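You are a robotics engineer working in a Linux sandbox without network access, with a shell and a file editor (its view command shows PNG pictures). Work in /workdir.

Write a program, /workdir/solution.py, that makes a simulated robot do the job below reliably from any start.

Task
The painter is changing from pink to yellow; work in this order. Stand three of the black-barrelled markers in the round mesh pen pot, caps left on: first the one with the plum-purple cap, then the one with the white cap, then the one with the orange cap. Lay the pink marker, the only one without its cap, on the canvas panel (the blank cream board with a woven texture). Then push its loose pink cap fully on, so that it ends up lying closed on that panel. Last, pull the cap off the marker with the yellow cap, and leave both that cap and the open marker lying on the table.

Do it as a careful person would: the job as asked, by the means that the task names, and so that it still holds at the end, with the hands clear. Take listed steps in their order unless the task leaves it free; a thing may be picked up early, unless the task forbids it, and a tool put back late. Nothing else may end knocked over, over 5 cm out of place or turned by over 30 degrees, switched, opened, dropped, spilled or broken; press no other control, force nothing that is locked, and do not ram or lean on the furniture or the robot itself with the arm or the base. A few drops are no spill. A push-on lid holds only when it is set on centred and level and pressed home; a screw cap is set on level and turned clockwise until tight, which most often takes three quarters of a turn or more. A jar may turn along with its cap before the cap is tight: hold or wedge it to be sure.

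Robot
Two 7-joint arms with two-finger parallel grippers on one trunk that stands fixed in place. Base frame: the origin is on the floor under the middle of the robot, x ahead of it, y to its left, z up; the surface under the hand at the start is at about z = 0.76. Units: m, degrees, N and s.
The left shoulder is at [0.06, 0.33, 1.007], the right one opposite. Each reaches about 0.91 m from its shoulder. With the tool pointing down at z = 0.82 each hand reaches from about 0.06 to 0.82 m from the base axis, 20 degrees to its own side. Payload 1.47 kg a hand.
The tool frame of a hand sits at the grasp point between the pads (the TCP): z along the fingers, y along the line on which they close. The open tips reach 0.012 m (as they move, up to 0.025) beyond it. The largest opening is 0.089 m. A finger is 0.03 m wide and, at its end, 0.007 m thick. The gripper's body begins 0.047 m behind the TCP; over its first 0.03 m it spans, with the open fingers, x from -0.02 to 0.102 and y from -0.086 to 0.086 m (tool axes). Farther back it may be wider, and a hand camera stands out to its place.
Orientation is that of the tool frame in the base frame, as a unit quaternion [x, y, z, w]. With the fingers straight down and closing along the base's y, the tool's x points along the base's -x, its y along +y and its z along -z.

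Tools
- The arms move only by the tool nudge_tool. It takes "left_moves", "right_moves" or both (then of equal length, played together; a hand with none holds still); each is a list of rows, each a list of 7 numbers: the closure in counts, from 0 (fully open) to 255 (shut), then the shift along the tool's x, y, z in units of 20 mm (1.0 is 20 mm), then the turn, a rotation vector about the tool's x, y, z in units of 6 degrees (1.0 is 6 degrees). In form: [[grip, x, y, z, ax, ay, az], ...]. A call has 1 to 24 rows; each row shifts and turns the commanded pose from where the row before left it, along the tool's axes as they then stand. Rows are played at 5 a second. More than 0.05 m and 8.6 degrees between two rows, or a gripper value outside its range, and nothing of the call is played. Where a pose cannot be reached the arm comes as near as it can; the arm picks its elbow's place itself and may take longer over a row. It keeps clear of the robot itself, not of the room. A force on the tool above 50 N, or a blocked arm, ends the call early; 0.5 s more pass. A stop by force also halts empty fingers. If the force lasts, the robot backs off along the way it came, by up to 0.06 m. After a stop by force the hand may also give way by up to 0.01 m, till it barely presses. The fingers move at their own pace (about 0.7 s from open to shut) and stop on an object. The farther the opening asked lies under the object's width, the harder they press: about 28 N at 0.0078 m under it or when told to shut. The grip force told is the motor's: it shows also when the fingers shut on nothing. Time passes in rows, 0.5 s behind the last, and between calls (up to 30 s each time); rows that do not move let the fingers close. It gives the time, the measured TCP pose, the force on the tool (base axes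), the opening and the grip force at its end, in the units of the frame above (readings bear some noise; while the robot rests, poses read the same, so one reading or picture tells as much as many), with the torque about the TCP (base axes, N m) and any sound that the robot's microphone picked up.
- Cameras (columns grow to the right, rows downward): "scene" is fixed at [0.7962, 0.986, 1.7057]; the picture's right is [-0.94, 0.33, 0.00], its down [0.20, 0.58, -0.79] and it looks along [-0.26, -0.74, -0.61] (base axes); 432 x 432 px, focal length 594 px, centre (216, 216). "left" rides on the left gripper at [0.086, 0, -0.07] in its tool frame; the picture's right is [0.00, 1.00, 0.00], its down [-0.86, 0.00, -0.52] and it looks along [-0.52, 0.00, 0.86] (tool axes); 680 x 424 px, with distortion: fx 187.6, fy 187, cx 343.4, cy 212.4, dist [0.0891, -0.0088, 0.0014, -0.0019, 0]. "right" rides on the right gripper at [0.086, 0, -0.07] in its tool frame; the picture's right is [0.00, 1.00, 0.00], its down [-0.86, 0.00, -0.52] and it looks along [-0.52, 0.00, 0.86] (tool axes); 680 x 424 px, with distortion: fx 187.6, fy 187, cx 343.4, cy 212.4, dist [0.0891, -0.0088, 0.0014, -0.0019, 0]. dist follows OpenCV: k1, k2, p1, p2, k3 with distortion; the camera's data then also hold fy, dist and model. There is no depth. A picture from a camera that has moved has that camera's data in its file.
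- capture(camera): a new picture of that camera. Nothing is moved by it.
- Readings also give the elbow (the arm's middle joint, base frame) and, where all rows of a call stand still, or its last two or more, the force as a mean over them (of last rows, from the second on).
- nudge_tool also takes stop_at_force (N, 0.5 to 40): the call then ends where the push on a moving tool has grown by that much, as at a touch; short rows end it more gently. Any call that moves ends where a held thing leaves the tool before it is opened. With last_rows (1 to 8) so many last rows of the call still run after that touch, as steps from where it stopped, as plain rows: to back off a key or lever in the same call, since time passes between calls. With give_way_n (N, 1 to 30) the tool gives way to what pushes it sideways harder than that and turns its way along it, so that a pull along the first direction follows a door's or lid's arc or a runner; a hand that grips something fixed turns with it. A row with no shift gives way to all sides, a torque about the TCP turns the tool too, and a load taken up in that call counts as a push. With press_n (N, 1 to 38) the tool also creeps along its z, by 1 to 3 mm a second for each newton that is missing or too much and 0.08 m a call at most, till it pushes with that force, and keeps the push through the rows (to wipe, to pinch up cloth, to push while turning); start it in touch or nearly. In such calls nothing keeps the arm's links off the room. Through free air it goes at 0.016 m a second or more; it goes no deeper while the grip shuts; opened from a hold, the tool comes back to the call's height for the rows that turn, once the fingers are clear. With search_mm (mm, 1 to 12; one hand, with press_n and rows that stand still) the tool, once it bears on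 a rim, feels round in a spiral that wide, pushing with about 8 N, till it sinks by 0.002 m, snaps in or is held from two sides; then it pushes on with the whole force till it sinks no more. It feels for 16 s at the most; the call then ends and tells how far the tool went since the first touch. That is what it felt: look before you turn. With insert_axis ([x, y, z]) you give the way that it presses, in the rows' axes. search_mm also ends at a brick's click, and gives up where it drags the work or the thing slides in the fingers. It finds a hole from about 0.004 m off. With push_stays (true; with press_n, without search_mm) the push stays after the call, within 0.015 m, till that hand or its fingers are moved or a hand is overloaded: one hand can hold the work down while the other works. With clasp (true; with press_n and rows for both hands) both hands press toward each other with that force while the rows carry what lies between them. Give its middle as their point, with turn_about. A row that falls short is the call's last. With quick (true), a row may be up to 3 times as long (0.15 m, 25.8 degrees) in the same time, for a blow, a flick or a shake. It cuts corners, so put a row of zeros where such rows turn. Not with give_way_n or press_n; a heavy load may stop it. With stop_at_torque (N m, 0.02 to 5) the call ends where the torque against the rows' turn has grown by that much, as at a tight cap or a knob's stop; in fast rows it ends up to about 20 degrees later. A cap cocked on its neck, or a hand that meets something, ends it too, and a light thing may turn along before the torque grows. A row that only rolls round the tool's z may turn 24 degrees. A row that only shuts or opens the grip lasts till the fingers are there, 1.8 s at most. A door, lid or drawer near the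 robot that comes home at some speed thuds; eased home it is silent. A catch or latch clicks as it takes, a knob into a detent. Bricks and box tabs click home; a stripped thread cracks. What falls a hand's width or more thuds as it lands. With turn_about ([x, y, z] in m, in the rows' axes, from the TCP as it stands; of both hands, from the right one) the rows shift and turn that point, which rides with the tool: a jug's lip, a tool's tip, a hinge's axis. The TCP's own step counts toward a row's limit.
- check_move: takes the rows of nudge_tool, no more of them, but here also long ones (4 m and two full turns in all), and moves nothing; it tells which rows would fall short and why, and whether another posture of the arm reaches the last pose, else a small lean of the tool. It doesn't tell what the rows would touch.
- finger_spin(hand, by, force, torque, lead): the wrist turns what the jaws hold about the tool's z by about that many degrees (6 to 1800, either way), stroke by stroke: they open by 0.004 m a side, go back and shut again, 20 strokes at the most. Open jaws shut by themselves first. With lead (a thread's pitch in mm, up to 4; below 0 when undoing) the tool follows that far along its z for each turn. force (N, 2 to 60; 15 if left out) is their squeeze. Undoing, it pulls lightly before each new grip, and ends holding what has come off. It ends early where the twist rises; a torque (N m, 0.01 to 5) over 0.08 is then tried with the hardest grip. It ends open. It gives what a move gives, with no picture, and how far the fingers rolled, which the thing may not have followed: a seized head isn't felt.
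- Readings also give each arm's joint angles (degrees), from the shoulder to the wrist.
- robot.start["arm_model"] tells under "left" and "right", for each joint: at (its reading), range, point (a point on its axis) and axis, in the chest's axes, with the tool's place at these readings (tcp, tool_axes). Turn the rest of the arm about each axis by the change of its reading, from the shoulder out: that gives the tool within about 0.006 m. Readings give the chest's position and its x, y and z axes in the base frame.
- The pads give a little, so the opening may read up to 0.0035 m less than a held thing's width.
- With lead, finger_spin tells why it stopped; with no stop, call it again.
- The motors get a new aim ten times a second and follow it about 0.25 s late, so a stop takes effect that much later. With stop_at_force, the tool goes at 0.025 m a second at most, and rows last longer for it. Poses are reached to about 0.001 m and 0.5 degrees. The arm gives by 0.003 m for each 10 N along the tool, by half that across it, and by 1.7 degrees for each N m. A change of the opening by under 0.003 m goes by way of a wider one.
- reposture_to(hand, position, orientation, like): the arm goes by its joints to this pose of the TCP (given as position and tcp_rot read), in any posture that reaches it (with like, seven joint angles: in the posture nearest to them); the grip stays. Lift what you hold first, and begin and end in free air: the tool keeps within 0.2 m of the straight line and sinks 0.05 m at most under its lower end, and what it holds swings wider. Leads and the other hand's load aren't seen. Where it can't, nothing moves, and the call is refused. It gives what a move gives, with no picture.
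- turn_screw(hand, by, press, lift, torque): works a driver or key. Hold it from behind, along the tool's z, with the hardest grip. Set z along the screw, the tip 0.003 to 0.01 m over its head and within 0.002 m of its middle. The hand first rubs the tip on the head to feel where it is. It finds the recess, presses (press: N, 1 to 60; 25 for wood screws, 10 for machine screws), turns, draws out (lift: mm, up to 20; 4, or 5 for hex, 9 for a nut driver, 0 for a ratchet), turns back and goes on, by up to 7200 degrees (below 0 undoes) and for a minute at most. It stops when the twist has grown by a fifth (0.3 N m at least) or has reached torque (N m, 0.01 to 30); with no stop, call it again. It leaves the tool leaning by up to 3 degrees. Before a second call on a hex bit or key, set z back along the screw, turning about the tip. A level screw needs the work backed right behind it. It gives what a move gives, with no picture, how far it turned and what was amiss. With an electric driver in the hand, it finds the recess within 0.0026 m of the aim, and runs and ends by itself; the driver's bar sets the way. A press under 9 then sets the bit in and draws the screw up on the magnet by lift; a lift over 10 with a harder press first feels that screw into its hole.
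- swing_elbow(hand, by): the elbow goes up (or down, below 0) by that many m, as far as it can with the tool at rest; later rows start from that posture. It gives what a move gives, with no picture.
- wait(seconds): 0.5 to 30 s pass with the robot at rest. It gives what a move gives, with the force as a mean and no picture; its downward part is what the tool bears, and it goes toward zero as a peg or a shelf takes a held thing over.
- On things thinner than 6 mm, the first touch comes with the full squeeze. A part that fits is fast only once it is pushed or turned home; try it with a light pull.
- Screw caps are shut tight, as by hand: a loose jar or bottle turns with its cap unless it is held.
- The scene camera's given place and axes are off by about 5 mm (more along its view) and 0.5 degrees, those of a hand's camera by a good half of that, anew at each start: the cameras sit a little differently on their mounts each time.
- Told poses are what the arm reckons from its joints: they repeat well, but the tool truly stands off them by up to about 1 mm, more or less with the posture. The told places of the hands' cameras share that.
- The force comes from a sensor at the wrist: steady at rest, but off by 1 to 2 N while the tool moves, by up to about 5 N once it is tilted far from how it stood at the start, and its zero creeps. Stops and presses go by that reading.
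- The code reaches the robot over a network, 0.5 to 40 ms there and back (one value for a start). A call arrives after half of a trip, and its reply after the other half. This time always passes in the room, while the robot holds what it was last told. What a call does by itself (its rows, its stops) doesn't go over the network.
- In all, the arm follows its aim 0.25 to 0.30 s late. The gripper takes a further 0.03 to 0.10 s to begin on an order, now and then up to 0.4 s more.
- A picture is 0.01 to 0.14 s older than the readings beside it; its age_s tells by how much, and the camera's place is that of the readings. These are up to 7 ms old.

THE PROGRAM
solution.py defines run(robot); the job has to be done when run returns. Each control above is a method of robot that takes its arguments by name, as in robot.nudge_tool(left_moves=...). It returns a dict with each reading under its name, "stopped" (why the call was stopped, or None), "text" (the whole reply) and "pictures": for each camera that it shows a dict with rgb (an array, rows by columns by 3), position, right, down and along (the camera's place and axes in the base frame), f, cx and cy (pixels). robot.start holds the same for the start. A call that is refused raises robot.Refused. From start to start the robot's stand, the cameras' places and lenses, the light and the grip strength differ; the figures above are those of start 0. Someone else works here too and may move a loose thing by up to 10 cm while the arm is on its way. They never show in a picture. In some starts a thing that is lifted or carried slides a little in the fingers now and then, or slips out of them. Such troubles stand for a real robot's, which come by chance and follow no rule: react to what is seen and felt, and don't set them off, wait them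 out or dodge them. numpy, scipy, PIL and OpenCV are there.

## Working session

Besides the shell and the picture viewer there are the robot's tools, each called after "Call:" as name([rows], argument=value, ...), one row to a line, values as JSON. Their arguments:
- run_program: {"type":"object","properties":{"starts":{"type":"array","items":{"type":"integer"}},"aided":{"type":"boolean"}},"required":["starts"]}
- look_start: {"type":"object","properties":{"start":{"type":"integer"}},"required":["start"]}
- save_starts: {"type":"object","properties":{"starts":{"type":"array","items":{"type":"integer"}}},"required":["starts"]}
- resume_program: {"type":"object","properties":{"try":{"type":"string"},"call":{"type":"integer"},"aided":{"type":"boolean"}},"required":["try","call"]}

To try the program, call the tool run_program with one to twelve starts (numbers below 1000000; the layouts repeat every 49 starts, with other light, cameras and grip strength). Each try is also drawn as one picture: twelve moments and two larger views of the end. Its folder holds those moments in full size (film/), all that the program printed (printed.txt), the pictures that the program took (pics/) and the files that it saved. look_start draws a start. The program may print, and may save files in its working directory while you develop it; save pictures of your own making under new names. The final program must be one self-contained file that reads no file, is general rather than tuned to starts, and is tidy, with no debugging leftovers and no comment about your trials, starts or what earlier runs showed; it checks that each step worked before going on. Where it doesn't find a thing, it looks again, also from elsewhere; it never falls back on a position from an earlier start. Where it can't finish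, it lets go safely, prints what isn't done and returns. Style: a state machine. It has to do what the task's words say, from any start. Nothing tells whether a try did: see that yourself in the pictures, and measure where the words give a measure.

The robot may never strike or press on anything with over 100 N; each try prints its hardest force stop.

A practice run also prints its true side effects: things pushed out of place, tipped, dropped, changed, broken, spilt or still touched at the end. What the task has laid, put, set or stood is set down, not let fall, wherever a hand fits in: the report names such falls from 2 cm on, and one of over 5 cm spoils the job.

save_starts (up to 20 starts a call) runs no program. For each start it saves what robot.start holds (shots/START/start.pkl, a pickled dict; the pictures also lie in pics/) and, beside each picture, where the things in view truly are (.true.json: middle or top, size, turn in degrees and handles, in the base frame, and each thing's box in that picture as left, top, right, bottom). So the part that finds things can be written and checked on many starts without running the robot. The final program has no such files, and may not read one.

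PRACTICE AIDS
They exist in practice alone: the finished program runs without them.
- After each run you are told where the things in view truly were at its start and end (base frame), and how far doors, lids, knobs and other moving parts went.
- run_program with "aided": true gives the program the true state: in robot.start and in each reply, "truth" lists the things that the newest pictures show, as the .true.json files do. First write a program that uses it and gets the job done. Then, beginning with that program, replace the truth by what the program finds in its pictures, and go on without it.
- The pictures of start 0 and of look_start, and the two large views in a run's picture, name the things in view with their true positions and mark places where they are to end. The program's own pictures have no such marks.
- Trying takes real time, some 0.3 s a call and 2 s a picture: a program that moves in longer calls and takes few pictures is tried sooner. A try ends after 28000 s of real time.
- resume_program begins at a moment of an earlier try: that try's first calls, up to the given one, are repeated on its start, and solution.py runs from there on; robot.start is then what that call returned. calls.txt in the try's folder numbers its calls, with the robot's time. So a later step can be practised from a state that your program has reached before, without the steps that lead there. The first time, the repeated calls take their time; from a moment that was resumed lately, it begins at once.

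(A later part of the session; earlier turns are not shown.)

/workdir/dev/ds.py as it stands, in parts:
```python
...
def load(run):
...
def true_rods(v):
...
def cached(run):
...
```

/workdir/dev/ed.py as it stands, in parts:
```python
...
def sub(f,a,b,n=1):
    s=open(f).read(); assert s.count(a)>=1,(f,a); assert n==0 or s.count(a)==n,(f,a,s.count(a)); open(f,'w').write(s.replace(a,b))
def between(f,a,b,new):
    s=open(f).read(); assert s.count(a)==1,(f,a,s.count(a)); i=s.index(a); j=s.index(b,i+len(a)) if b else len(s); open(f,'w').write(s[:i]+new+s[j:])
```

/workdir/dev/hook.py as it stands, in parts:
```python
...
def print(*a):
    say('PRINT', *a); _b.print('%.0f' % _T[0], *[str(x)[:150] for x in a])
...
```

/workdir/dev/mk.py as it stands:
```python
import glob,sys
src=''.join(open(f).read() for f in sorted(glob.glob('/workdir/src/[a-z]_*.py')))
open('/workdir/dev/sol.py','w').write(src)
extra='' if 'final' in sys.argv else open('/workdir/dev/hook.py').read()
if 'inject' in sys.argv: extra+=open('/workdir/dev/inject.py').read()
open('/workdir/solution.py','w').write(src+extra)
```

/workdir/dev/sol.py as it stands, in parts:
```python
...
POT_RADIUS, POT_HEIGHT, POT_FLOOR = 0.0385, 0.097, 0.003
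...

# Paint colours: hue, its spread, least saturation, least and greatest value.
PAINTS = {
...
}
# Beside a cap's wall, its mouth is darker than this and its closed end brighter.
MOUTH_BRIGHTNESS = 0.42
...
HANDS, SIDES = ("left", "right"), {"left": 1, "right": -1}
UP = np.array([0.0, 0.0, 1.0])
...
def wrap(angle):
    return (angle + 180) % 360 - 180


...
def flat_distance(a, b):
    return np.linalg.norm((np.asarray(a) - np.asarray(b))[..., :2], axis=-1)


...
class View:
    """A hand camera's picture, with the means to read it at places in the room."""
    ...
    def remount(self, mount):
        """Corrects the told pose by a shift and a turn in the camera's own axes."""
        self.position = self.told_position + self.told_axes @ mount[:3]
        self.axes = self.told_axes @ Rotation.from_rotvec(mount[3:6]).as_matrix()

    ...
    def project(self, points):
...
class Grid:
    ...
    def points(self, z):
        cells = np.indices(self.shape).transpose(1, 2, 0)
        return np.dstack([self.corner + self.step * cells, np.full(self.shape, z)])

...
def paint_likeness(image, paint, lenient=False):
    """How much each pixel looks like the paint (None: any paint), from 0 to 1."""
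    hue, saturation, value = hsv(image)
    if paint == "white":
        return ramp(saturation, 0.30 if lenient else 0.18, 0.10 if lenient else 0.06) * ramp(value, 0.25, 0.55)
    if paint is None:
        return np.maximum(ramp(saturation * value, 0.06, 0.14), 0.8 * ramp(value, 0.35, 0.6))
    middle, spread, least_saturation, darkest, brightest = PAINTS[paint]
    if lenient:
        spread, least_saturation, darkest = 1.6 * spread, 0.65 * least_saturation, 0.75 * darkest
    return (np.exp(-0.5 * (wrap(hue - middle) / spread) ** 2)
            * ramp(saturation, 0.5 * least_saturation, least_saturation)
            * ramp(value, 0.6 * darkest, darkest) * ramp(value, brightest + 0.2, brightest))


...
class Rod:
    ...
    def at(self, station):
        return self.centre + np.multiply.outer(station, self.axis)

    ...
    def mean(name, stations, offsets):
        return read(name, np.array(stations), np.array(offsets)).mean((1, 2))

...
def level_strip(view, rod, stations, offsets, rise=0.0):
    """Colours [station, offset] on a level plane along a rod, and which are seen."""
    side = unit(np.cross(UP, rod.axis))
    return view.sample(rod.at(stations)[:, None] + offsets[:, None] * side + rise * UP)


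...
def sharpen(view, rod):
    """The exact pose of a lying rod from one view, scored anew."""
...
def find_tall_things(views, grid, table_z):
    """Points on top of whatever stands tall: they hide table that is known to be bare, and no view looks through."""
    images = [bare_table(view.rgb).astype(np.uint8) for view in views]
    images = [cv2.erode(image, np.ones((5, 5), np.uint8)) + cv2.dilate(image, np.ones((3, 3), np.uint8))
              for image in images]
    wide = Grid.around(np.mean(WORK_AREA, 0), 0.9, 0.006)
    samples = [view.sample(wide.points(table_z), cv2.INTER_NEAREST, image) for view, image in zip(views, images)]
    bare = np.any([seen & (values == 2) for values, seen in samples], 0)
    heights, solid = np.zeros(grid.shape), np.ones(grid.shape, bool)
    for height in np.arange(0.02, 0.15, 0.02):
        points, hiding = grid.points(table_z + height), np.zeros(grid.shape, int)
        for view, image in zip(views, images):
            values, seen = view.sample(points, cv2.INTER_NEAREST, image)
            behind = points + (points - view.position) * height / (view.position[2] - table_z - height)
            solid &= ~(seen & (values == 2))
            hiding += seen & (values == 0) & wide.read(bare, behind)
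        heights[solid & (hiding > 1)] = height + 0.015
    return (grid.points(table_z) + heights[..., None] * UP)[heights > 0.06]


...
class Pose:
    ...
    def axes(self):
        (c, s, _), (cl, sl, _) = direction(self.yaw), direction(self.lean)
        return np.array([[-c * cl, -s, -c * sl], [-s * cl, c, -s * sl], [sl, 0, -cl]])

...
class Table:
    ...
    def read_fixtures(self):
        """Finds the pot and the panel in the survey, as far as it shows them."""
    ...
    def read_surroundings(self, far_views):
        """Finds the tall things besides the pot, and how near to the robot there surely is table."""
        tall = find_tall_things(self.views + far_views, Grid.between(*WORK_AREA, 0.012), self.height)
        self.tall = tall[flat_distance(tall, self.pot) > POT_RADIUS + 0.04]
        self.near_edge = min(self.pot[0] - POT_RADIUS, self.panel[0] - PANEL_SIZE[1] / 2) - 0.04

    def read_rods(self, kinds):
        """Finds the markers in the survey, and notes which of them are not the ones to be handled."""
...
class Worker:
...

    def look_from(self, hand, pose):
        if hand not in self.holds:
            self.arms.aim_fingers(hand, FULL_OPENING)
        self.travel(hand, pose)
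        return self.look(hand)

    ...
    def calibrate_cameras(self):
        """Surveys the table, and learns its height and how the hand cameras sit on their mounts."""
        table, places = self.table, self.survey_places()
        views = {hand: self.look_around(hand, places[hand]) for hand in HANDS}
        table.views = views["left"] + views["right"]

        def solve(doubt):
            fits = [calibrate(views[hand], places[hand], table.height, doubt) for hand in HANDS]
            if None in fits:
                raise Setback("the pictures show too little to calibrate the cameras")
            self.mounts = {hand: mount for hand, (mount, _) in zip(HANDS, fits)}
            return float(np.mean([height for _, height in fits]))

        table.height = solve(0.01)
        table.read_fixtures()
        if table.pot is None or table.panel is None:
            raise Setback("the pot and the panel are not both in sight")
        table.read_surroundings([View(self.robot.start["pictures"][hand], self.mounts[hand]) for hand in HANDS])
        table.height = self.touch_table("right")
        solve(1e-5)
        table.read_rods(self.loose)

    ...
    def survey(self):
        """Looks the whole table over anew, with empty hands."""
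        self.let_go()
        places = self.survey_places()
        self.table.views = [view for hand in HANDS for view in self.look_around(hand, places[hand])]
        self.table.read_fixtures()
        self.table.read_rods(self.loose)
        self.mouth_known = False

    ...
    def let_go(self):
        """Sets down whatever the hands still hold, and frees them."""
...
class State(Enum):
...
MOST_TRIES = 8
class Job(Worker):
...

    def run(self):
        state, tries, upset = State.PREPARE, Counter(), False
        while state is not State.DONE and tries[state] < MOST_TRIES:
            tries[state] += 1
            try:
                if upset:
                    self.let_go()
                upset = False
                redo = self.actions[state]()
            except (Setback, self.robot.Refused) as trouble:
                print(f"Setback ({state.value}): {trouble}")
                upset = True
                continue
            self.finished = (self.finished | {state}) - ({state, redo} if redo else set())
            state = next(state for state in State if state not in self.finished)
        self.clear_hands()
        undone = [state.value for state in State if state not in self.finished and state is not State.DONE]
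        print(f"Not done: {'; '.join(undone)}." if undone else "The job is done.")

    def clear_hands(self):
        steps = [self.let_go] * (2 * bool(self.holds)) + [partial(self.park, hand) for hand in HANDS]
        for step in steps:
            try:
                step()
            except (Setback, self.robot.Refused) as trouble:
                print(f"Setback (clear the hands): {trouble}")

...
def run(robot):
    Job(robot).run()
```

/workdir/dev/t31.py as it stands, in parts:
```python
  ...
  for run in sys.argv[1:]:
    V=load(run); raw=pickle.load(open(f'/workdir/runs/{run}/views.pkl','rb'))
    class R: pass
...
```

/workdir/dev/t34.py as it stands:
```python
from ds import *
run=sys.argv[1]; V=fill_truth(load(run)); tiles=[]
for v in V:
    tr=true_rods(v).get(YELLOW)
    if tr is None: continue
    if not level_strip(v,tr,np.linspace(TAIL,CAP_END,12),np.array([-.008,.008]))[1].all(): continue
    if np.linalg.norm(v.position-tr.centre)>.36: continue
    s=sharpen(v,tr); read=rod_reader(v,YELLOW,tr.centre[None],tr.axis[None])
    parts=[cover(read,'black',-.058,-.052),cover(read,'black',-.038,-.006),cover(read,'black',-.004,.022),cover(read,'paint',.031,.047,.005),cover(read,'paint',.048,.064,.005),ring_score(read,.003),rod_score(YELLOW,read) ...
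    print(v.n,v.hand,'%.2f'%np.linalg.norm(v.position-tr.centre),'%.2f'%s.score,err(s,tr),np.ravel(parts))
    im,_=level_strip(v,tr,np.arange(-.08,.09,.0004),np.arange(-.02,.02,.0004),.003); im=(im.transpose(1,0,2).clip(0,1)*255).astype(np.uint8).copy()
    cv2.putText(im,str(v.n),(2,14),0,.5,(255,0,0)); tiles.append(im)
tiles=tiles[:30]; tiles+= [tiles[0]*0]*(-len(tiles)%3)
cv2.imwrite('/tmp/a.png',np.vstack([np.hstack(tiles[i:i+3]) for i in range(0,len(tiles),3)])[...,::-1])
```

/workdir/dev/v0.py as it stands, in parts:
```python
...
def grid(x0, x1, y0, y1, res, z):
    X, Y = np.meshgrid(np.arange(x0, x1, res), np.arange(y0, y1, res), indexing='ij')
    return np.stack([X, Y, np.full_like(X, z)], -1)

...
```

```bash
cd /workdir/dev; cat /tmp/t33.txt | tail -11; cat ed.py; cat > e40.py <<'E'
from ed import *
between(H,'# Paint colours','# Beside a cap','''# Paint colours: range of hues, spread beyond it, least saturation, least and greatest value.
PAINTS = {
    "plum": ((-38, -36), 10, 0.42, 0.17, 0.60),
    "pink": ((-24, -21), 10, 0.38, 0.48, 2.00),
    "orange": ((11, 15), 5, 0.60, 0.42, 2.00),
    "yellow": ((48, 66), 7, 0.50, 0.35, 2.00),
}
''')
sub(B,'''    middle, spread, least_saturation, darkest, brightest = PAINTS[paint]''','''    hues, spread, least_saturation, darkest, brightest = PAINTS[paint]''')
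sub(B,'''(wrap(hue - middle) / spread)''','''(wrap(hue - wrap(hue).clip(*hues)) / spread)''')
sub(B,'''    return (grid.points(table_z) + heights[..., None] * UP)[heights > 0.06]''','''    tall = heights > 0.06
    neighbours = cv2.boxFilter(tall.astype(np.float32), -1, (5, 5), normalize=False)
    return (grid.points(table_z) + heights[..., None] * UP)[tall & (neighbours > 3.5)]''')
sub(P,'''        self.tall = tall[flat_distance(tall, self.pot) > POT_RADIUS + 0.04]''','''        self.tall = tall[(flat_distance(tall, self.pot) > POT_RADIUS + 0.04) & (flat_distance(tall, self.panel) > 0.09)]''')
sub(E,'''        table.read_surroundings([View(self.robot.start["pictures"][hand], self.mounts[hand]) for hand in HANDS])
''','''        table.read_surroundings(self.first_views())
''')
sub(E,'''    def look_from(self, hand, pose):''','''    def first_views(self):
        return [View(self.robot.start["pictures"][hand], self.mounts[hand]) for hand in HANDS]

    def look_from(self, hand, pose):''')
sub(E,'''        self.table.read_fixtures()
        self.table.read_rods(self.loose)''','''        self.table.read_fixtures()
        self.table.read_surroundings(self.first_views())
        self.table.read_rods(self.loose)''')
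between(J,'    def run(self):','    def clear_hands','''    def run(self):
        state, tries, setbacks = State.PREPARE, Counter(), 0
        while state is not State.DONE and tries[state] < MOST_TRIES:
            tries[state] += 1
            try:
                if setbacks % 2 == 0 and setbacks and state is not State.PREPARE:
                    self.survey()
                elif setbacks:
                    self.let_go()
                redo, setbacks = self.actions[state](), 0
            except (Setback, self.robot.Refused) as trouble:
                print(f"Setback ({state.value}): {trouble}")
                setbacks += 1
                continue
            self.finished = (self.finished | {state}) - ({state, redo} if redo else set())
            state = next(state for state in State if state not in self.finished)
        self.clear_hands()
        undone = [state.value for state in State if state not in self.finished and state is not State.DONE]
        print(f"Not done: {'; '.join(undone)}." if undone else "The job is done.")

''')
E
python3 e40.py; python3 mk.py; awk 'length>120' ../src/*.py; cat t14.py
```

```text
013_start104 [(13, [0.13, 0.18, 0.09])]
013_start105 [(37, [0.11, 0.19, 0.09])]
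013_start106 [(13, [0.13, 0.18, 0.08])]
013_start107 [(32, [0.13, 0.19, 0.09]), (1, [0.05, 0.23, 0.07])]
013_start108 [(13, [0.13, 0.18, 0.09]), (1, [0.24, -0.07, 0.07])]
014_start10 [(16, [0.13, 0.18, 0.09]), (1, [-0.09, -0.53, 0.07])]
014_start11 [(35, [0.12, 0.2, 0.09])]
014_start12 [(15, [0.13, 0.18, 0.09])]
014_start13 [(29, [0.12, 0.19, 0.09])]
014_start14 [(12, [0.13, 0.18, 0.09])]
014_start9 [(25, [0.13, 0.19, 0.09]), (1, [0.06, 0.23, 0.07]), (1, [-0.27, 0.11, 0.07])]
import os; os.chdir('/workdir')
H,B,C,P,E,J=['src/'+n for n in ('a_head.py','b_see.py','c_move.py','d_plan.py','e_hands.py','f_job.py')]
def sub(f,a,b,n=1):
    s=open(f).read(); assert s.count(a)>=1,(f,a); assert n==0 or s.count(a)==n,(f,a,s.count(a)); open(f,'w').write(s.replace(a,b))
def between(f,a,b,new):
    s=open(f).read(); assert s.count(a)==1,(f,a,s.count(a)); i=s.index(a); j=s.index(b,i+len(a)) if b else len(s); open(f,'w').write(s[:i]+new+s[j:])
from ds import *
from collections import defaultdict
S=defaultdict(list); tiles=[]
def tile(v,r,txt):
    im,_=strip(v,r,np.arange(-.07,.078,.0007),np.arange(-.016,.016,.0007)); im=(im.clip(0,1)**.7*255).astype(np.uint8)[...,::-1].copy(); cv2.putText(im,'%d'%len(tiles),(0,10),0,.4,(0,255,0)); print(len(tiles),txt); tiles.append(im)
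for run in sys.argv[2:]:
  V=cached(run); tb=Table(); tb.panel=np.array(next(v.truth['small canvas panel']['centre'] for v in V if 'small canvas panel' in v.truth)); tb.panel_heading=90
  last={}
  for v in V:
    for k,t in true_rods(v).items():
        if t.centre[2]>.775: continue
        im,seen=strip(v,t,np.linspace(*k.span,20),np.array([-.01,.01])); d=np.linalg.norm(v.position-t.centre)
        if seen.mean()<.98 or d>.29 or (d>.2 and v.n%2): continue
        rods=find_rods([v],Grid.around(t.centre,.19,.001),.767,k,.1)[:6]
        rods=best_distinct([examine([v],tb.lying(k,r.centre,r.heading)) for r in rods],Rod.overlaps)
        good=[r for r in rods if (np.abs(err(r,t))<[7,5,12]).all()]; bad=[r for r in rods if not any(r is g for g in good)]
        g=good[0].score if good else 0; b=bad[0].score if bad else 0; S[str(k)].append((g,b))
        if g<.5: tile(v,t,'MISS %s %d %s d%.2f %.2f %.2f'%(run[4:],v.n,k,d,g,b))
        if b>.4: tile(v,bad[0],'FALSE %s %d %s d%.2f %.2f %.2f %s'%(run[4:],v.n,k,d,g,b,err(bad[0],t).round()))
for k in sorted(S): a=np.array(S[k]); print(k,len(a),'true',np.percentile(a[:,0],[0,10,50]),'false',np.percentile(a[:,1],[50,90,100]))
tiles=(tiles+[np.zeros((212,46,3),np.uint8)]*24)[:24]
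cv2.imwrite(sys.argv[1],np.hstack(tiles))
```

```bash
cd /workdir/dev; rm -f /tmp/ds_*; (python3 t14.py /tmp/a.png 014_start11 014_start10 011_start3 > /tmp/o1.txt 2>&1 &); python3 t14.py /tmp/b.png 012_start7 012_start8 011_start0 014_start9 > /tmp/o2.txt 2>&1; sleep 20; cat /tmp/o1.txt /tmp/o2.txt
```

```text
0 FALSE start7 16 capped white marker d0.27 1.00 0.44 [-40.  21. 177.]
1 FALSE start7 24 capped orange marker d0.28 0.98 0.48 [ 95. -91.   7.]
2 FALSE start7 46 pink cap d0.15 0.90 0.49 [82. 46.  3.]
3 FALSE start8 45 pink cap d0.16 0.92 0.47 [83. 46.  3.]
4 MISS start8 326 open yellow marker d0.26 0.00 1.00
5 FALSE start8 326 open yellow marker d0.26 0.00 1.00 [ 1.  2. 14.]
6 MISS start8 326 yellow cap d0.28 0.00 0.95
7 FALSE start8 326 yellow cap d0.28 0.00 0.95 [ 1. -1. 12.]
8 FALSE start0 113 pink cap d0.17 0.98 0.42 [83. 47.  3.]
9 FALSE start9 43 pink cap d0.15 0.99 0.45 [84. 37.  2.]
capped orange marker 8 true [0.97 0.98 1.  ] false [0.   0.21 0.48]
capped pink marker 1 true [1. 1. 1.] false [0. 0. 0.]
capped plum marker 21 true [0.57 0.91 0.99] false [0. 0. 0.]
capped white marker 13 true [0.97 0.98 1.  ] false [0.   0.32 0.44]
capped yellow marker 10 true [0.88 0.92 0.97] false [0. 0. 0.]
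open pink marker 12 true [0.99 1.   1.  ] false [0.07 0.18 0.21]
open yellow marker 1 true [0. 0. 0.] false [1. 1. 1.]
pink cap 15 true [0.82 0.86 0.92] false [0.24 0.46 0.49]
yellow cap 1 true [0. 0. 0.] false [0.95 0.95 0.95]
```

```bash
sleep 15; cat /tmp/o1.txt
```

```text
0 MISS start11 22 capped yellow marker d0.26 0.13 0.00
1 MISS start11 45 pink cap d0.15 0.00 0.88
2 FALSE start11 45 pink cap d0.15 0.00 0.88 [-0. -6. -1.]
3 MISS start11 52 pink cap d0.15 0.00 0.82
4 FALSE start11 52 pink cap d0.15 0.00 0.82 [-0. -6. -1.]
5 MISS start11 94 open pink marker d0.27 0.00 0.53
6 FALSE start11 94 open pink marker d0.27 0.00 0.53 [-9.  3. 11.]
7 MISS start11 94 pink cap d0.23 0.00 0.85
8 FALSE start11 94 pink cap d0.23 0.00 0.85 [ 2. -7. -2.]
9 MISS start11 96 pink cap d0.29 0.00 0.91
10 FALSE start11 96 pink cap d0.29 0.00 0.91 [ 0. -6. -1.]
11 FALSE start10 40 pink cap d0.16 0.96 0.43 [84. 40.  3.]
12 MISS start10 173 pink cap d0.17 0.00 0.94
13 FALSE start10 173 pink cap d0.17 0.00 0.94 [ -1.  -1. -69.]
14 MISS start10 192 pink cap d0.18 0.00 0.83
15 FALSE start10 192 pink cap d0.18 0.00 0.83 [  1.  -1. -69.]
16 MISS start10 196 pink cap d0.16 0.00 0.98
17 FALSE start10 196 pink cap d0.16 0.00 0.98 [ -2.   0. -70.]
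18 MISS start10 200 pink cap d0.16 0.00 0.99
19 FALSE start10 200 pink cap d0.16 0.00 0.99 [ -2.   3. -71.]
20 MISS start10 202 pink cap d0.17 0.00 0.99
21 FALSE start10 202 pink cap d0.17 0.00 0.99 [ -3.   3. -71.]
22 MISS start10 216 pink cap d0.15 0.00 0.88
23 FALSE start10 216 pink cap d0.15 0.00 0.88 [ -2.   2. -74.]
24 MISS start10 269 capped yellow marker d0.16 0.22 0.00
25 MISS start10 312 yellow cap d0.28 0.00 0.93
26 FALSE start10 312 yellow cap d0.28 0.00 0.93 [  1.  -2. -20.]
27 FALSE start3 35 pink cap d0.15 0.98 0.44 [83. 36.  3.]
28 FALSE start3 128 capped orange marker d0.26 1.00 0.47 [ 94. -91.   7.]
29 FALSE start3 132 capped orange marker d0.28 1.00 0.70 [ 95. -91.   7.]
30 FALSE start3 186 capped orange marker d0.28 0.99 0.55 [ 96. -94.  12.]
31 FALSE start3 428 yellow cap d0.29 0.93 0.96 [129. -82. -88.]
32 FALSE start3 430 yellow cap d0.28 0.95 0.97 [129. -86. -89.]
33 FALSE start3 474 yellow cap d0.26 0.87 0.56 [ 154. -148.   87.]
34 FALSE start3 476 yellow cap d0.25 0.98 0.43 [ -73. -190.  -29.]
35 FALSE start3 478 yellow cap d0.27 1.00 0.53 [ 154. -161.  -87.]
36 FALSE start3 480 yellow cap d0.28 0.94 0.52 [128. -84. -90.]
37 FALSE start3 482 yellow cap d0.29 0.96 0.49 [129. -86. -88.]
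38 FALSE start3 484 yellow cap d0.29 0.94 0.76 [129. -87. -88.]
39 FALSE start3 514 yellow cap d0.29 0.93 0.99 [129. -86. -89.]
40 FALSE start3 544 yellow cap d0.29 0.93 0.92 [129. -86. -88.]
41 FALSE start3 546 yellow cap d0.27 0.95 0.78 [131. -88. -89.]
capped orange marker 13 true [0.77 0.82 0.99] false [0.07 0.54 0.7 ]
capped pink marker 7 true [0.54 0.8  0.99] false [0. 0. 0.]
capped plum marker 25 true [0.9  0.94 0.99] false [0. 0. 0.]
capped white marker 17 true [0.88 0.88 1.  ] false [0. 0. 0.]
capped yellow marker 23 true [0.13 0.8  0.96] false [0. 0. 0.]
open pink marker 17 true [0.   0.97 1.  ] false [0.   0.21 0.53]
open yellow marker 12 true [0.99 1.   1.  ] false [0.07 0.22 0.22]
pink cap 32 true [0.   0.   0.88] false [0.29 0.94 0.99]
yellow cap 12 true [0.   0.88 0.94] false [0.77 0.97 0.99]
```

```bash
cd /workdir/dev; grep "pink cap" ../runs/014_start11/log.txt | cut -c1-170; python3 t34.py 014_start11 | head -30;  python3 t34.py 014_start10
```

```text
  74.0    find -> <pink cap [626.5, 6.9, 766.5] h175.4 e0.0 s0.89 err(1.2 4.3 -1.5) tilt90>
 409.9 PRINT INJECT belief pink cap
 409.9 > find_mouth pink cap
 421.5    find -> <pink cap [628.0, 9.6, 766.5] h174.8 e0.0 s0.86 err(-0.2 1.4 -1.5) tilt90>
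 421.5 > find_mouth pink cap
 426.0    find -> <pink cap [626.5, 6.3, 766.5] h174.8 e0.0 s0.81 err(1.1 4.8 -1.5) tilt90>
 434.6    find -> <pink cap [625.0, 6.2, 766.5] h172.4 e0.0 s0.87 err(2.4 5.1 -1.5) tilt90>
 443.8    find -> <pink cap [627.7, 7.6, 766.5] h-5.0 e0.0 s0.80 err(-0.0 -3.4 -1.5) tilt90>
 443.8 > close_on <pink cap [627.7, 7.6, 766.5] h-5.0 e0.0 s0.80 err(-0.0 -3.4 -1.5) tilt90> G(left -3 -15) view
9 left 0.35 0.65 [-7.   -2.98  0.15] [0.9  0.89 0.98 0.49 0.43 0.85 0.49]
22 right 0.26 0.14 [-2.31 -1.8  -2.58] [0.95 0.9  0.94 0.51 0.62 1.   0.51]
24 right 0.26 0.96 [-2.25 -1.45  0.46] [1.   0.95 0.91 0.95 0.87 1.   0.95]
94 left 0.33 0.67 [-8.5  -8.67 -1.04] [0.93 0.99 1.   0.14 0.   0.   0.  ]
99 left 0.30 0.74 [-10.75  -5.87   0.34] [0.88 0.95 0.96 0.27 0.16 0.   0.  ]
129 right 0.30 1.00 [-2.25 -1.16  0.58] [1.   0.94 0.86 0.96 0.89 1.   0.96]
252 right 0.28 0.89 [-3.   -1.31  0.48] [0.93 0.92 0.95 0.82 0.78 1.   0.82]
254 right 0.28 0.88 [-2.75 -1.52  0.36] [0.94 0.92 0.96 0.8  0.77 1.   0.8 ]
296 left 0.34 0.88 [-8.   -2.76  0.32] [0.55 0.94 0.85 0.62 0.52 0.   0.  ]
300 left 0.32 0.85 [-7.15 -2.57  0.17] [0.88 0.87 0.93 0.69 0.68 0.87 0.69]
308 left 0.35 0.95 [-7.28 -3.43 -0.51] [0.64 0.95 0.85 0.74 0.58 0.   0.  ]
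311 right 0.28 0.92 [-3.   -0.62  0.64] [1.   0.94 0.93 0.87 0.79 1.   0.87]
313 right 0.26 0.92 [-2.25 -0.52  0.12] [0.99 0.95 0.93 0.87 0.8  1.   0.87]
315 right 0.24 0.96 [-2.25 -1.43  0.58] [0.94 0.92 0.87 0.91 0.89 1.   0.91]
317 right 0.27 0.96 [-3.24 -1.11  0.57] [1.   0.91 0.94 0.94 0.85 1.   0.94]
370 left 0.35 0.74 [-7.   -2.76  0.  ] [0.93 0.89 0.99 0.54 0.4  0.97 0.48]
383 right 0.26 0.60 [-2.   -1.92 -2.46] [0.99 0.92 0.94 0.57 0.65 1.   0.57]
385 right 0.26 0.95 [-2.25 -1.32  0.46] [1.   0.92 0.9  0.93 0.87 1.   0.93]
414 right 0.17 0.92 [-2.   -0.04  0.46] [1.   0.88 0.82 0.95 0.97 1.   0.95]
416 right 0.26 0.96 [-1.75 -0.28 -0.23] [1.   0.91 0.84 0.97 0.97 1.   0.97]
8 left 0.33 0.89 [ 0.   -1.55  0.93] [0.85 0.87 0.95 0.86 0.75 0.35 0.66]
24 right 0.27 0.99 [-0.   -0.09  1.75] [1.   0.9  0.78 1.   0.97 1.   1.  ]
32 right 0.34 0.96 [-2.25 -4.06 -0.71] [1.   0.89 0.86 0.94 0.88 1.   0.94]
88 left 0.31 0.64 [-2.25 -4.18  0.51] [0.95 0.91 0.94 0.67 0.37 0.52 0.41]
163 right 0.28 1.00 [-0.25 -4.11  0.12] [0.91 0.95 0.93 0.93 0.8  0.99 0.93]
166 right 0.18 0.89 [ 2.5  -1.92  0.23] [0.72 0.82 0.87 0.95 0.83 0.98 0.95]
173 right 0.18 0.89 [ 2.24 -1.66  0.59] [0.73 0.81 0.89 0.93 0.82 1.   0.93]
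196 left 0.21 0.84 [ 0.5  -2.62  0.98] [0.83 0.9  0.94 0.86 0.71 0.44 0.72]
202 left 0.16 0.96 [ 1.75 -0.52  0.93] [0.92 0.93 0.84 0.98 0.88 1.   0.98]
253 right 0.17 1.00 [ 2.   -2.48 -0.34] [0.82 0.86 0.86 0.96 0.88 1.   0.96]
255 right 0.14 1.00 [ 1.26 -1.68 -0.  ] [0.88 0.86 0.85 0.96 0.88 1.   0.96]
267 right 0.27 0.75 [-0.25 -4.2   0.  ] [0.9  0.92 0.86 0.87 0.87 1.   0.87]
269 right 0.16 0.00 [-0.7   4.28 -7.42] [0.75 0.65 0.72 0.87 0.88 0.87 0.78]
271 right 0.26 0.68 [-1.    0.68  0.23] [0.89 0.87 0.7  0.74 0.76 1.   0.74]
289 right 0.17 1.00 [ 1.   -2.32 -2.06] [1.   0.87 0.8  0.99 0.91 1.   0.99]
```

View /tmp/a.png

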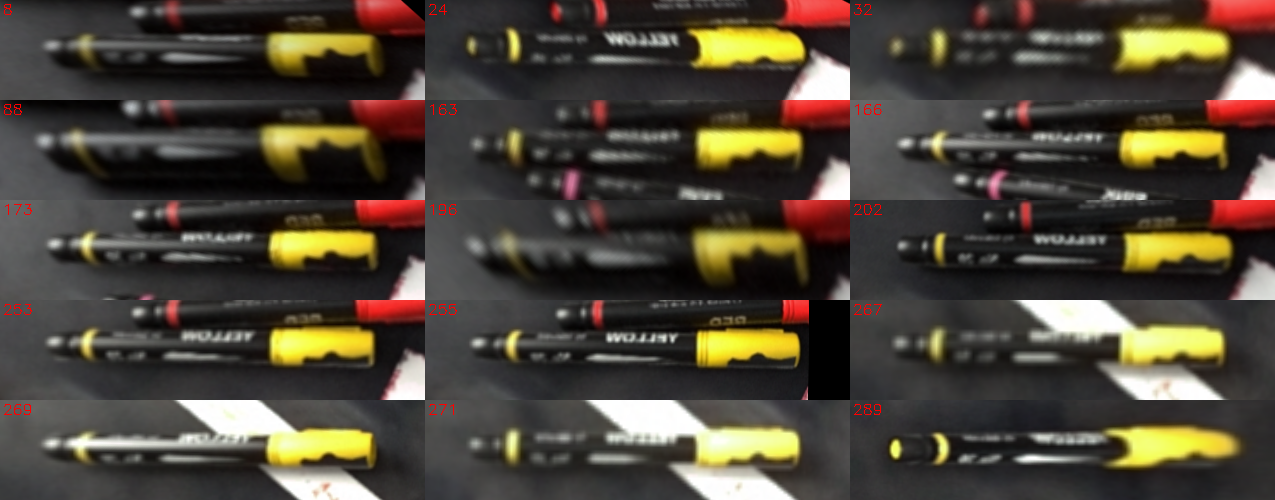

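```bash
cd /workdir/runs; for r in 014_start11 014_start10 014_start12 014_start13 014_start14 012_start7 012_start8; do echo $r; grep -E "calibrate|touch_table" $r/log.txt | cut -c10-150; grep "> close_on" $r/log.txt | sed -E 's/.*<([a-z ]+) \[.*(err\([^)]*\)).*G\((l|r).*/\3 \1 \2/' | sed 's/capped //; s/ marker//' | tr '\n' ';'; echo; done
```

```text
014_start11
 calibrate -> ([0.0009, -0.0026, 0.0026, -0.008, -0.0004, 0.0009], 0.7614)
 calibrate -> ([0.0003, 0.0052, 0.0029, 0.0009, 0.0018, -0.0057], 0.7623)
 touch_table right -> 0.7595
 calibrate -> ([0.001, -0.003, 0.0016, -0.0078, -0.0009, 0.0013], 0.7595)
 calibrate -> ([0.0003, 0.0044, 0.0013, 0.0001, 0.0019, -0.0059], 0.7595)
l plum err(-2.7 0.7 -1.0);r plum err(-1.0 2.4 -1.0);l white err(-5.5 0.9 -2.0);r orange err(-1.5 -0.9 -1.0);r orange err(-2.2 -0.3 -1.0);r open pink err(-1.5 -0.3 -0.5);l pink cap err(-0.0 -3.4 -1.5);r open pink err(-1.6 -0.2 -0.5);r yellow err(-1.8 -0.9 -1.0);r yellow err(-0.9 -0.3 -1.0);
014_start10
 calibrate -> ([0.0003, 0.0031, 0.0005, -0.0024, 0.0025, -0.002], 0.7638)
 calibrate -> ([-0.0002, -0.0003, 0.0, 0.0003, 0.0042, -0.0017], 0.7604)
 touch_table right -> 0.7605
 calibrate -> ([0.0004, 0.0024, -0.0016, -0.0023, 0.0018, -0.0013], 0.7605)
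 calibrate -> ([-0.0002, -0.0002, 0.0001, 0.0004, 0.0042, -0.0017], 0.7605)
l plum err(0.9 1.0 0.0);l plum err(1.2 -1.4 0.0);l white err(0.7 1.0 -1.0);r orange err(1.6 -1.3 0.0);l orange err(-0.9 -1.4 0.0);r open pink err(1.4 -0.7 0.5);r open pink err(1.7 -1.7 0.5);l pink cap err(3.2 1.7 0.5);l pink cap err(2.0 0.3 0.5);r open pink err(1.9 -1.4 0.5);r yellow err(1.7 -1.8 0.0);r yellow err(-1.0 -0.7 0.0);r yellow err(1.1 -2.3 0.0);
014_start12
 calibrate -> ([-0.0009, 0.0018, 0.0011, 0.0025, 0.0029, -0.0045], 0.7611)
 calibrate -> ([0.0002, -0.0006, 0.0061, -0.0028, 0.0016, -0.0016], 0.7605)
 touch_table right -> 0.7599
 calibrate -> ([-0.0009, 0.0015, 0.0005, 0.0024, 0.0028, -0.0043], 0.7599)
 calibrate -> ([0.0003, -0.0007, 0.0058, -0.0027, 0.0014, -0.0015], 0.7599)
l plum err(-1.0 -1.4 -0.6);l plum err(-2.5 1.1 -0.6);l white err(-1.8 -1.3 -1.6);r orange err(-0.5 -1.7 -0.6);r orange err(-0.8 -0.8 -0.6);r open pink err(-0.5 -1.0 -0.1);l pink cap err(1.8 -1.3 -1.1);r open pink err(-1.4 -0.7 -0.1);l pink cap err(2.7 1.1 -1.1);r open pink err(-1.5 -0.1 -0.1);r yellow err(-1.4 -1.5 -0.6);r yellow err(-0.8 -0.9 -0.6);
014_start13
 calibrate -> ([-0.0, 0.001, -0.0038, -0.0058, -0.0001, -0.002], 0.7622)
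 calibrate -> ([0.0008, -0.0033, 0.003, -0.0087, -0.0028, -0.0007], 0.7608)
 touch_table right -> 0.7599
 calibrate -> ([0.0001, 0.0006, -0.005, -0.0056, -0.0005, -0.0018], 0.7599)
 calibrate -> ([0.0008, -0.0035, 0.0024, -0.0088, -0.0026, -0.001], 0.7599)
l plum err(0.6 1.2 -0.6);r plum err(0.0 -1.6 -0.6);l white err(1.2 0.6 -1.6);l white err(1.3 1.3 -0.6);r orange err(1.6 0.4 -0.6);r orange err(1.1 0.1 -0.6);l orange err(-0.1 -0.7 -0.6);r open pink err(1.1 0.1 -0.1);l pink cap err(-0.7 1.5 -1.1);r open pink err(1.1 -0.5 -0.1);r yellow err(-0.5 -0.3 -0.6);l yellow err(-1.7 -1.3 -0.6);
014_start14
 calibrate -> ([-0.001, 0.0006, 0.0021, -0.0088, -0.0028, -0.0015], 0.7628)
 calibrate -> ([-0.0032, 0.0001, -0.0052, 0.0002, -0.0059, -0.0015], 0.7606)
 touch_table right -> 0.7599
 calibrate -> ([-0.0009, -0.0001, 0.0005, -0.0091, -0.0035, -0.0009], 0.7599)
 calibrate -> ([-0.0032, -0.0001, -0.0057, -0.0, -0.0058, -0.0017], 0.7599)
l plum err(1.4 -0.1 -0.6);l plum err(0.4 -1.2 -0.6);l white err(0.3 0.5 -1.6);r orange err(0.2 -1.6 -0.6);l orange err(0.5 -0.3 -0.6);r open pink err(0.1 -0.7 -0.1);l pink cap err(-0.2 0.9 -1.1);r open pink err(-0.6 -1.9 -0.1);r yellow err(-0.4 -1.2 -0.6);r yellow err(-1.1 -1.4 -0.6);
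012_start7
 calibrate -> ([-0.0019, 0.0029, -0.0, -0.0047, -0.0, -0.0027], 0.7629)
 calibrate -> ([-0.0036, 0.0001, 0.0002, -0.0038, 0.0021, -0.0041], 0.7601)
 touch_table right -> 0.7601
 calibrate -> ([-0.0018, 0.0025, -0.0015, -0.0042, -0.0006, -0.0021], 0.7601)
 calibrate -> ([-0.0036, 0.0001, 0.0001, -0.0035, 0.002, -0.0041], 0.7601)
l plum err(0.9 1.4 -0.4);l plum err(-0.3 1.3 -0.4);l white err(-0.0 1.4 -1.4);r orange err(-1.9 -0.3 -0.4);l orange err(-0.3 0.8 -0.4);r open pink err(0.6 0.8 0.1);l pink cap err(-1.8 1.2 -0.9);r open pink err(1.4 0.4 0.1);r yellow err(0.1 0.0 -0.4);r yellow err(0.1 -1.4 -0.4);
012_start8
 calibrate -> ([0.0019, 0.0022, -0.0031, -0.0015, -0.0001, 0.0023], 0.7612)
 calibrate -> ([-0.0021, 0.0016, -0.0001, -0.005, -0.0044, 0.0028], 0.7602)
 touch_table right -> 0.7599
 calibrate -> ([0.0018, 0.002, -0.0039, -0.0013, 0.0, 0.0024], 0.7599)
 calibrate -> ([-0.0021, 0.0015, -0.0003, -0.0049, -0.0044, 0.0027], 0.7599)
l plum err(-0.3 2.0 -0.6);l plum err(-0.4 1.7 -0.6);l plum err(-0.1 1.4 -0.6);l white err(-1.3 1.2 -1.6);r orange err(1.4 1.4 -0.6);l orange err(1.0 2.4 -0.6);r open pink err(2.6 1.0 -0.1);l pink cap err(-1.5 -0.6 -1.1);r open pink err(2.3 1.3 -0.1);r yellow err(0.6 1.7 -0.6);r yellow err(2.1 0.3 -0.6);
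```

```bash
cd /workdir/dev; sed -i 's/"yellow": ((48, 66), 7/"yellow": ((48, 72), 7/' ../src/a_head.py; python3 mk.py; cat > t36.py <<'E'
# fit the mount from true rod places, and compare with self-calibration
from ds import *
run,hand=sys.argv[1:3]
V=[v for v in cached(run) if v.hand==hand]; raw=pickle.load(open(f'/workdir/runs/{run}/views.pkl','rb')); m0=[v for v in raw if v['hand']==hand and np.any(v['mount'])][0]['mount']
obs=[]
for v in V:
    for k,t in true_rods(v).items():
        if k.form=='cap' or t.centre[2]>.775 or k.paint=='pink' or k.form=='open': continue
        if not level_strip(v,t,np.linspace(*k.span,12),np.array([-.008,.008]))[1].all() or np.linalg.norm(v.position-t.centre)>.36: continue
        t=replace(t,centre=t.centre-.0005*UP); s=sharpen(v,t)
        if s.score>.7:
            for st in (-.04,.03): obs.append((v,(s.at(st)-v.position)@v.axes,t.at(st)))
def mis(x):
    out=[]
    for v,l,p in obs:
        v.remount(x); d=v.axes@l; q=v.position+d*(p[2]-v.position[2])/d[2]; out+=list((q-p)[:2]/.001)
    return np.r_[out,x/np.array([.004]*3+[.006]*3)]
r=least_squares(mis,m0,loss='soft_l1',x_scale=.001)
print(len(obs),'self',(m0*1e3).round(1),'rms %.2f'%np.sqrt(np.mean(mis(m0)[:-6]**2)),'| truth',(r.x*1e3).round(1),'rms %.2f'%np.sqrt(np.mean(mis(r.x)[:-6]**2)),'| zero rms %.2f'%np.sqrt(np.mean(mis(0*m0)[:-6]**2)))
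E
for r in 014_start11 014_start10 012_start7 012_start8; do for h in left right; do python3 t36.py $r $h; done; done
```

```text
50 self [ 1.  -3.   1.6 -7.8 -0.9  1.3] rms 4.17 | truth [ -2.6   0.8   9.2   5.6  14.6 -20.8] rms 2.05 | zero rms 4.48
42 self [ 0.3  4.4  1.3  0.1  1.9 -5.9] rms 1.83 | truth [ -0.3   5.7   0.7   1.8   4.1 -12.8] rms 1.57 | zero rms 4.33
44 self [ 0.4  2.4 -1.6 -2.3  1.8 -1.3] rms 1.41 | truth [ 0.2  0.  -0.3 -9.7  1.4  2.5] rms 1.24 | zero rms 2.40
24 self [-0.2 -0.2  0.1  0.4  4.2 -1.7] rms 2.22 | truth [-1.6  0.5  1.4  3.1  1.9 -1.5] rms 1.83 | zero rms 2.07
48 self [-1.8  2.5 -1.5 -4.2 -0.6 -2.1] rms 1.30 | truth [-4.3  1.2 -1.2 -9.7  7.8 -8.2] rms 0.82 | zero rms 3.57
24 self [-3.6  0.1  0.1 -3.5  2.  -4.1] rms 0.93 | truth [-3.9  0.4  1.6 -1.   3.5 -4.7] rms 0.78 | zero rms 2.89
44 self [ 1.8  2.  -3.9 -1.3  0.   2.4] rms 1.44 | truth [-0.8  1.6 -4.6 -4.4  8.6  1.8] rms 1.16 | zero rms 2.61
10 self [-2.1  1.5 -0.3 -4.9 -4.4  2.7] rms 1.25 | truth [-2.   2.1 -0.5 -1.2 -0.5  3.5] rms 1.17 | zero rms 2.70
```

```bash
cd /workdir/dev; for r in 014_start11 014_start10 012_start7; do for h in left right; do python3 -c "
import json;p=json.load(open('../runs/$r/pics/000_$h.json'));print({k:p[k] for k in p if k not in ('position','right','down','along')})"; done; done
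cat >> t36.py <<'E'
if len(sys.argv)>3:
    e=mis(m0)[:-6].reshape(-1,4)
    for (v,l,p),x in zip(obs[::2],e): print(v.n,v.project(p).round(),(v.position).round(2),p.round(2),x.round(1))
E
python3 t36.py 014_start11 left 1
```

```text
{'f': 187.6, 'cx': 343.4, 'cy': 212.4, 'fy': 187.0, 'dist': [0.0891, -0.0088, 0.0014, -0.0019, 0], 'model': 'radial', 'age_s': 0.022}
{'f': 187.6, 'cx': 343.4, 'cy': 212.4, 'fy': 187.0, 'dist': [0.0891, -0.0088, 0.0014, -0.0019, 0], 'model': 'radial', 'age_s': 0.044}
{'f': 187.6, 'cx': 343.4, 'cy': 212.4, 'fy': 187.0, 'dist': [0.0891, -0.0088, 0.0014, -0.0019, 0], 'model': 'radial', 'age_s': 0.02}
{'f': 187.6, 'cx': 343.4, 'cy': 212.4, 'fy': 187.0, 'dist': [0.0891, -0.0088, 0.0014, -0.0019, 0], 'model': 'radial', 'age_s': 0.041}
{'f': 187.6, 'cx': 343.4, 'cy': 212.4, 'fy': 187.0, 'dist': [0.0891, -0.0088, 0.0014, -0.0019, 0], 'model': 'radial', 'age_s': 0.042}
{'f': 187.6, 'cx': 343.4, 'cy': 212.4, 'fy': 187.0, 'dist': [0.0891, -0.0088, 0.0014, -0.0019, 0], 'model': 'radial', 'age_s': 0.057}
50 self [ 1.  -3.   1.6 -7.8 -0.9  1.3] rms 4.17 | truth [ -2.6   0.8   9.2   5.6  14.6 -20.8] rms 2.05 | zero rms 4.48
5 [286. 162.] [0.49 0.13 1.01] [0.58 0.08 0.76] [-1.8 -3.6 -1.8 -3.6]
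5 [275. 172.] [0.49 0.13 1.01] [0.59 0.06 0.77] [-3.3 -3.5 -0.7 -4.6]
7 [354. 110.] [0.59 0.06 1.01] [0.58 0.08 0.76] [-2.  -3.7 -0.8 -4.3]
7 [343.  92.] [0.59 0.06 1.01] [0.59 0.06 0.77] [-2.4 -4.4 -1.6 -4.8]
9 [395. 183.] [0.67 0.16 1.01] [0.58 0.08 0.76] [-2.1 -3.6 -0.7 -4.3]
9 [409. 175.] [0.67 0.16 1.01] [0.59 0.06 0.77] [-2.  -3.5 -0.9 -3.9]
11 [333. 218.] [0.56 0.24 1.01] [0.58 0.08 0.76] [-2.1 -3.6 -1.5 -3.9]
11 [341. 227.] [0.56 0.24 1.01] [0.59 0.06 0.77] [-2.7 -2.9 -0.4 -3.9]
14 [360. 289.] [0.59 0.19 1.02] [0.58 0.08 0.76] [-2.1 -3.6 -1.2 -4.1]
14 [374. 295.] [0.59 0.19 1.02] [0.59 0.06 0.77] [-2.7 -3.7 -1.  -4.4]
17 [328. 191.] [0.56 0.11 1.07] [0.58 0.08 0.76] [-2.1 -4.  -1.5 -4.3]
17 [316. 186.] [0.56 0.11 1.07] [0.59 0.06 0.77] [-2.7 -3.8 -1.5 -4.2]
42 [300. 117.] [0.53 0.22 0.94] [0.58 0.08 0.76] [-1.2 -7.7 -1.1 -7.8]
42 [286. 104.] [0.53 0.22 0.94] [0.59 0.06 0.77] [-1.9 -6.1  0.9 -7.2]
45 [343. 183.] [0.56 0.02 0.9 ] [0.58 0.08 0.76] [-1.5 -1.6 -0.4 -2.1]
45 [316. 176.] [0.56 0.02 0.9 ] [0.59 0.06 0.77] [-2.4 -3.4 -0.9 -4. ]
52 [347. 178.] [0.55 0.03 0.9 ] [0.57 0.08 0.77] [-2.3 -1.8 -1.3 -2.2]
52 [303. 170.] [0.55 0.03 0.9 ] [0.59 0.06 0.77] [-1.6 -3.2 -1.5 -3.2]
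96 [281. 133.] [0.52 0.06 1.03] [0.59 0.06 0.77] [-0.8 -4.2 -0.1 -4.5]
99 [341. 175.] [0.62 0.14 0.94] [0.59 0.06 0.77] [-2.7 -4.6 -2.7 -4.6]
99 [214.  48.] [0.62 0.14 0.94] [ 0.67 -0.13  0.77] [ -0.8 -13.1  -1.1 -12.8]
296 [163. 178.] [0.54 0.09 1.01] [ 0.67 -0.13  0.77] [-1.8 -8.5 -1.9 -8.4]
300 [530. 163.] [0.72 0.11 1.01] [ 0.67 -0.13  0.77] [-1.7 -7.8 -1.8 -7.7]
308 [263. 111.] [0.61 0.06 1.07] [ 0.67 -0.13  0.77] [-1.4 -8.1 -0.9 -8.5]
370 [606. 136.] [0.67 0.16 1.01] [ 0.67 -0.13  0.77] [-1.6 -8.  -1.6 -8. ]
```

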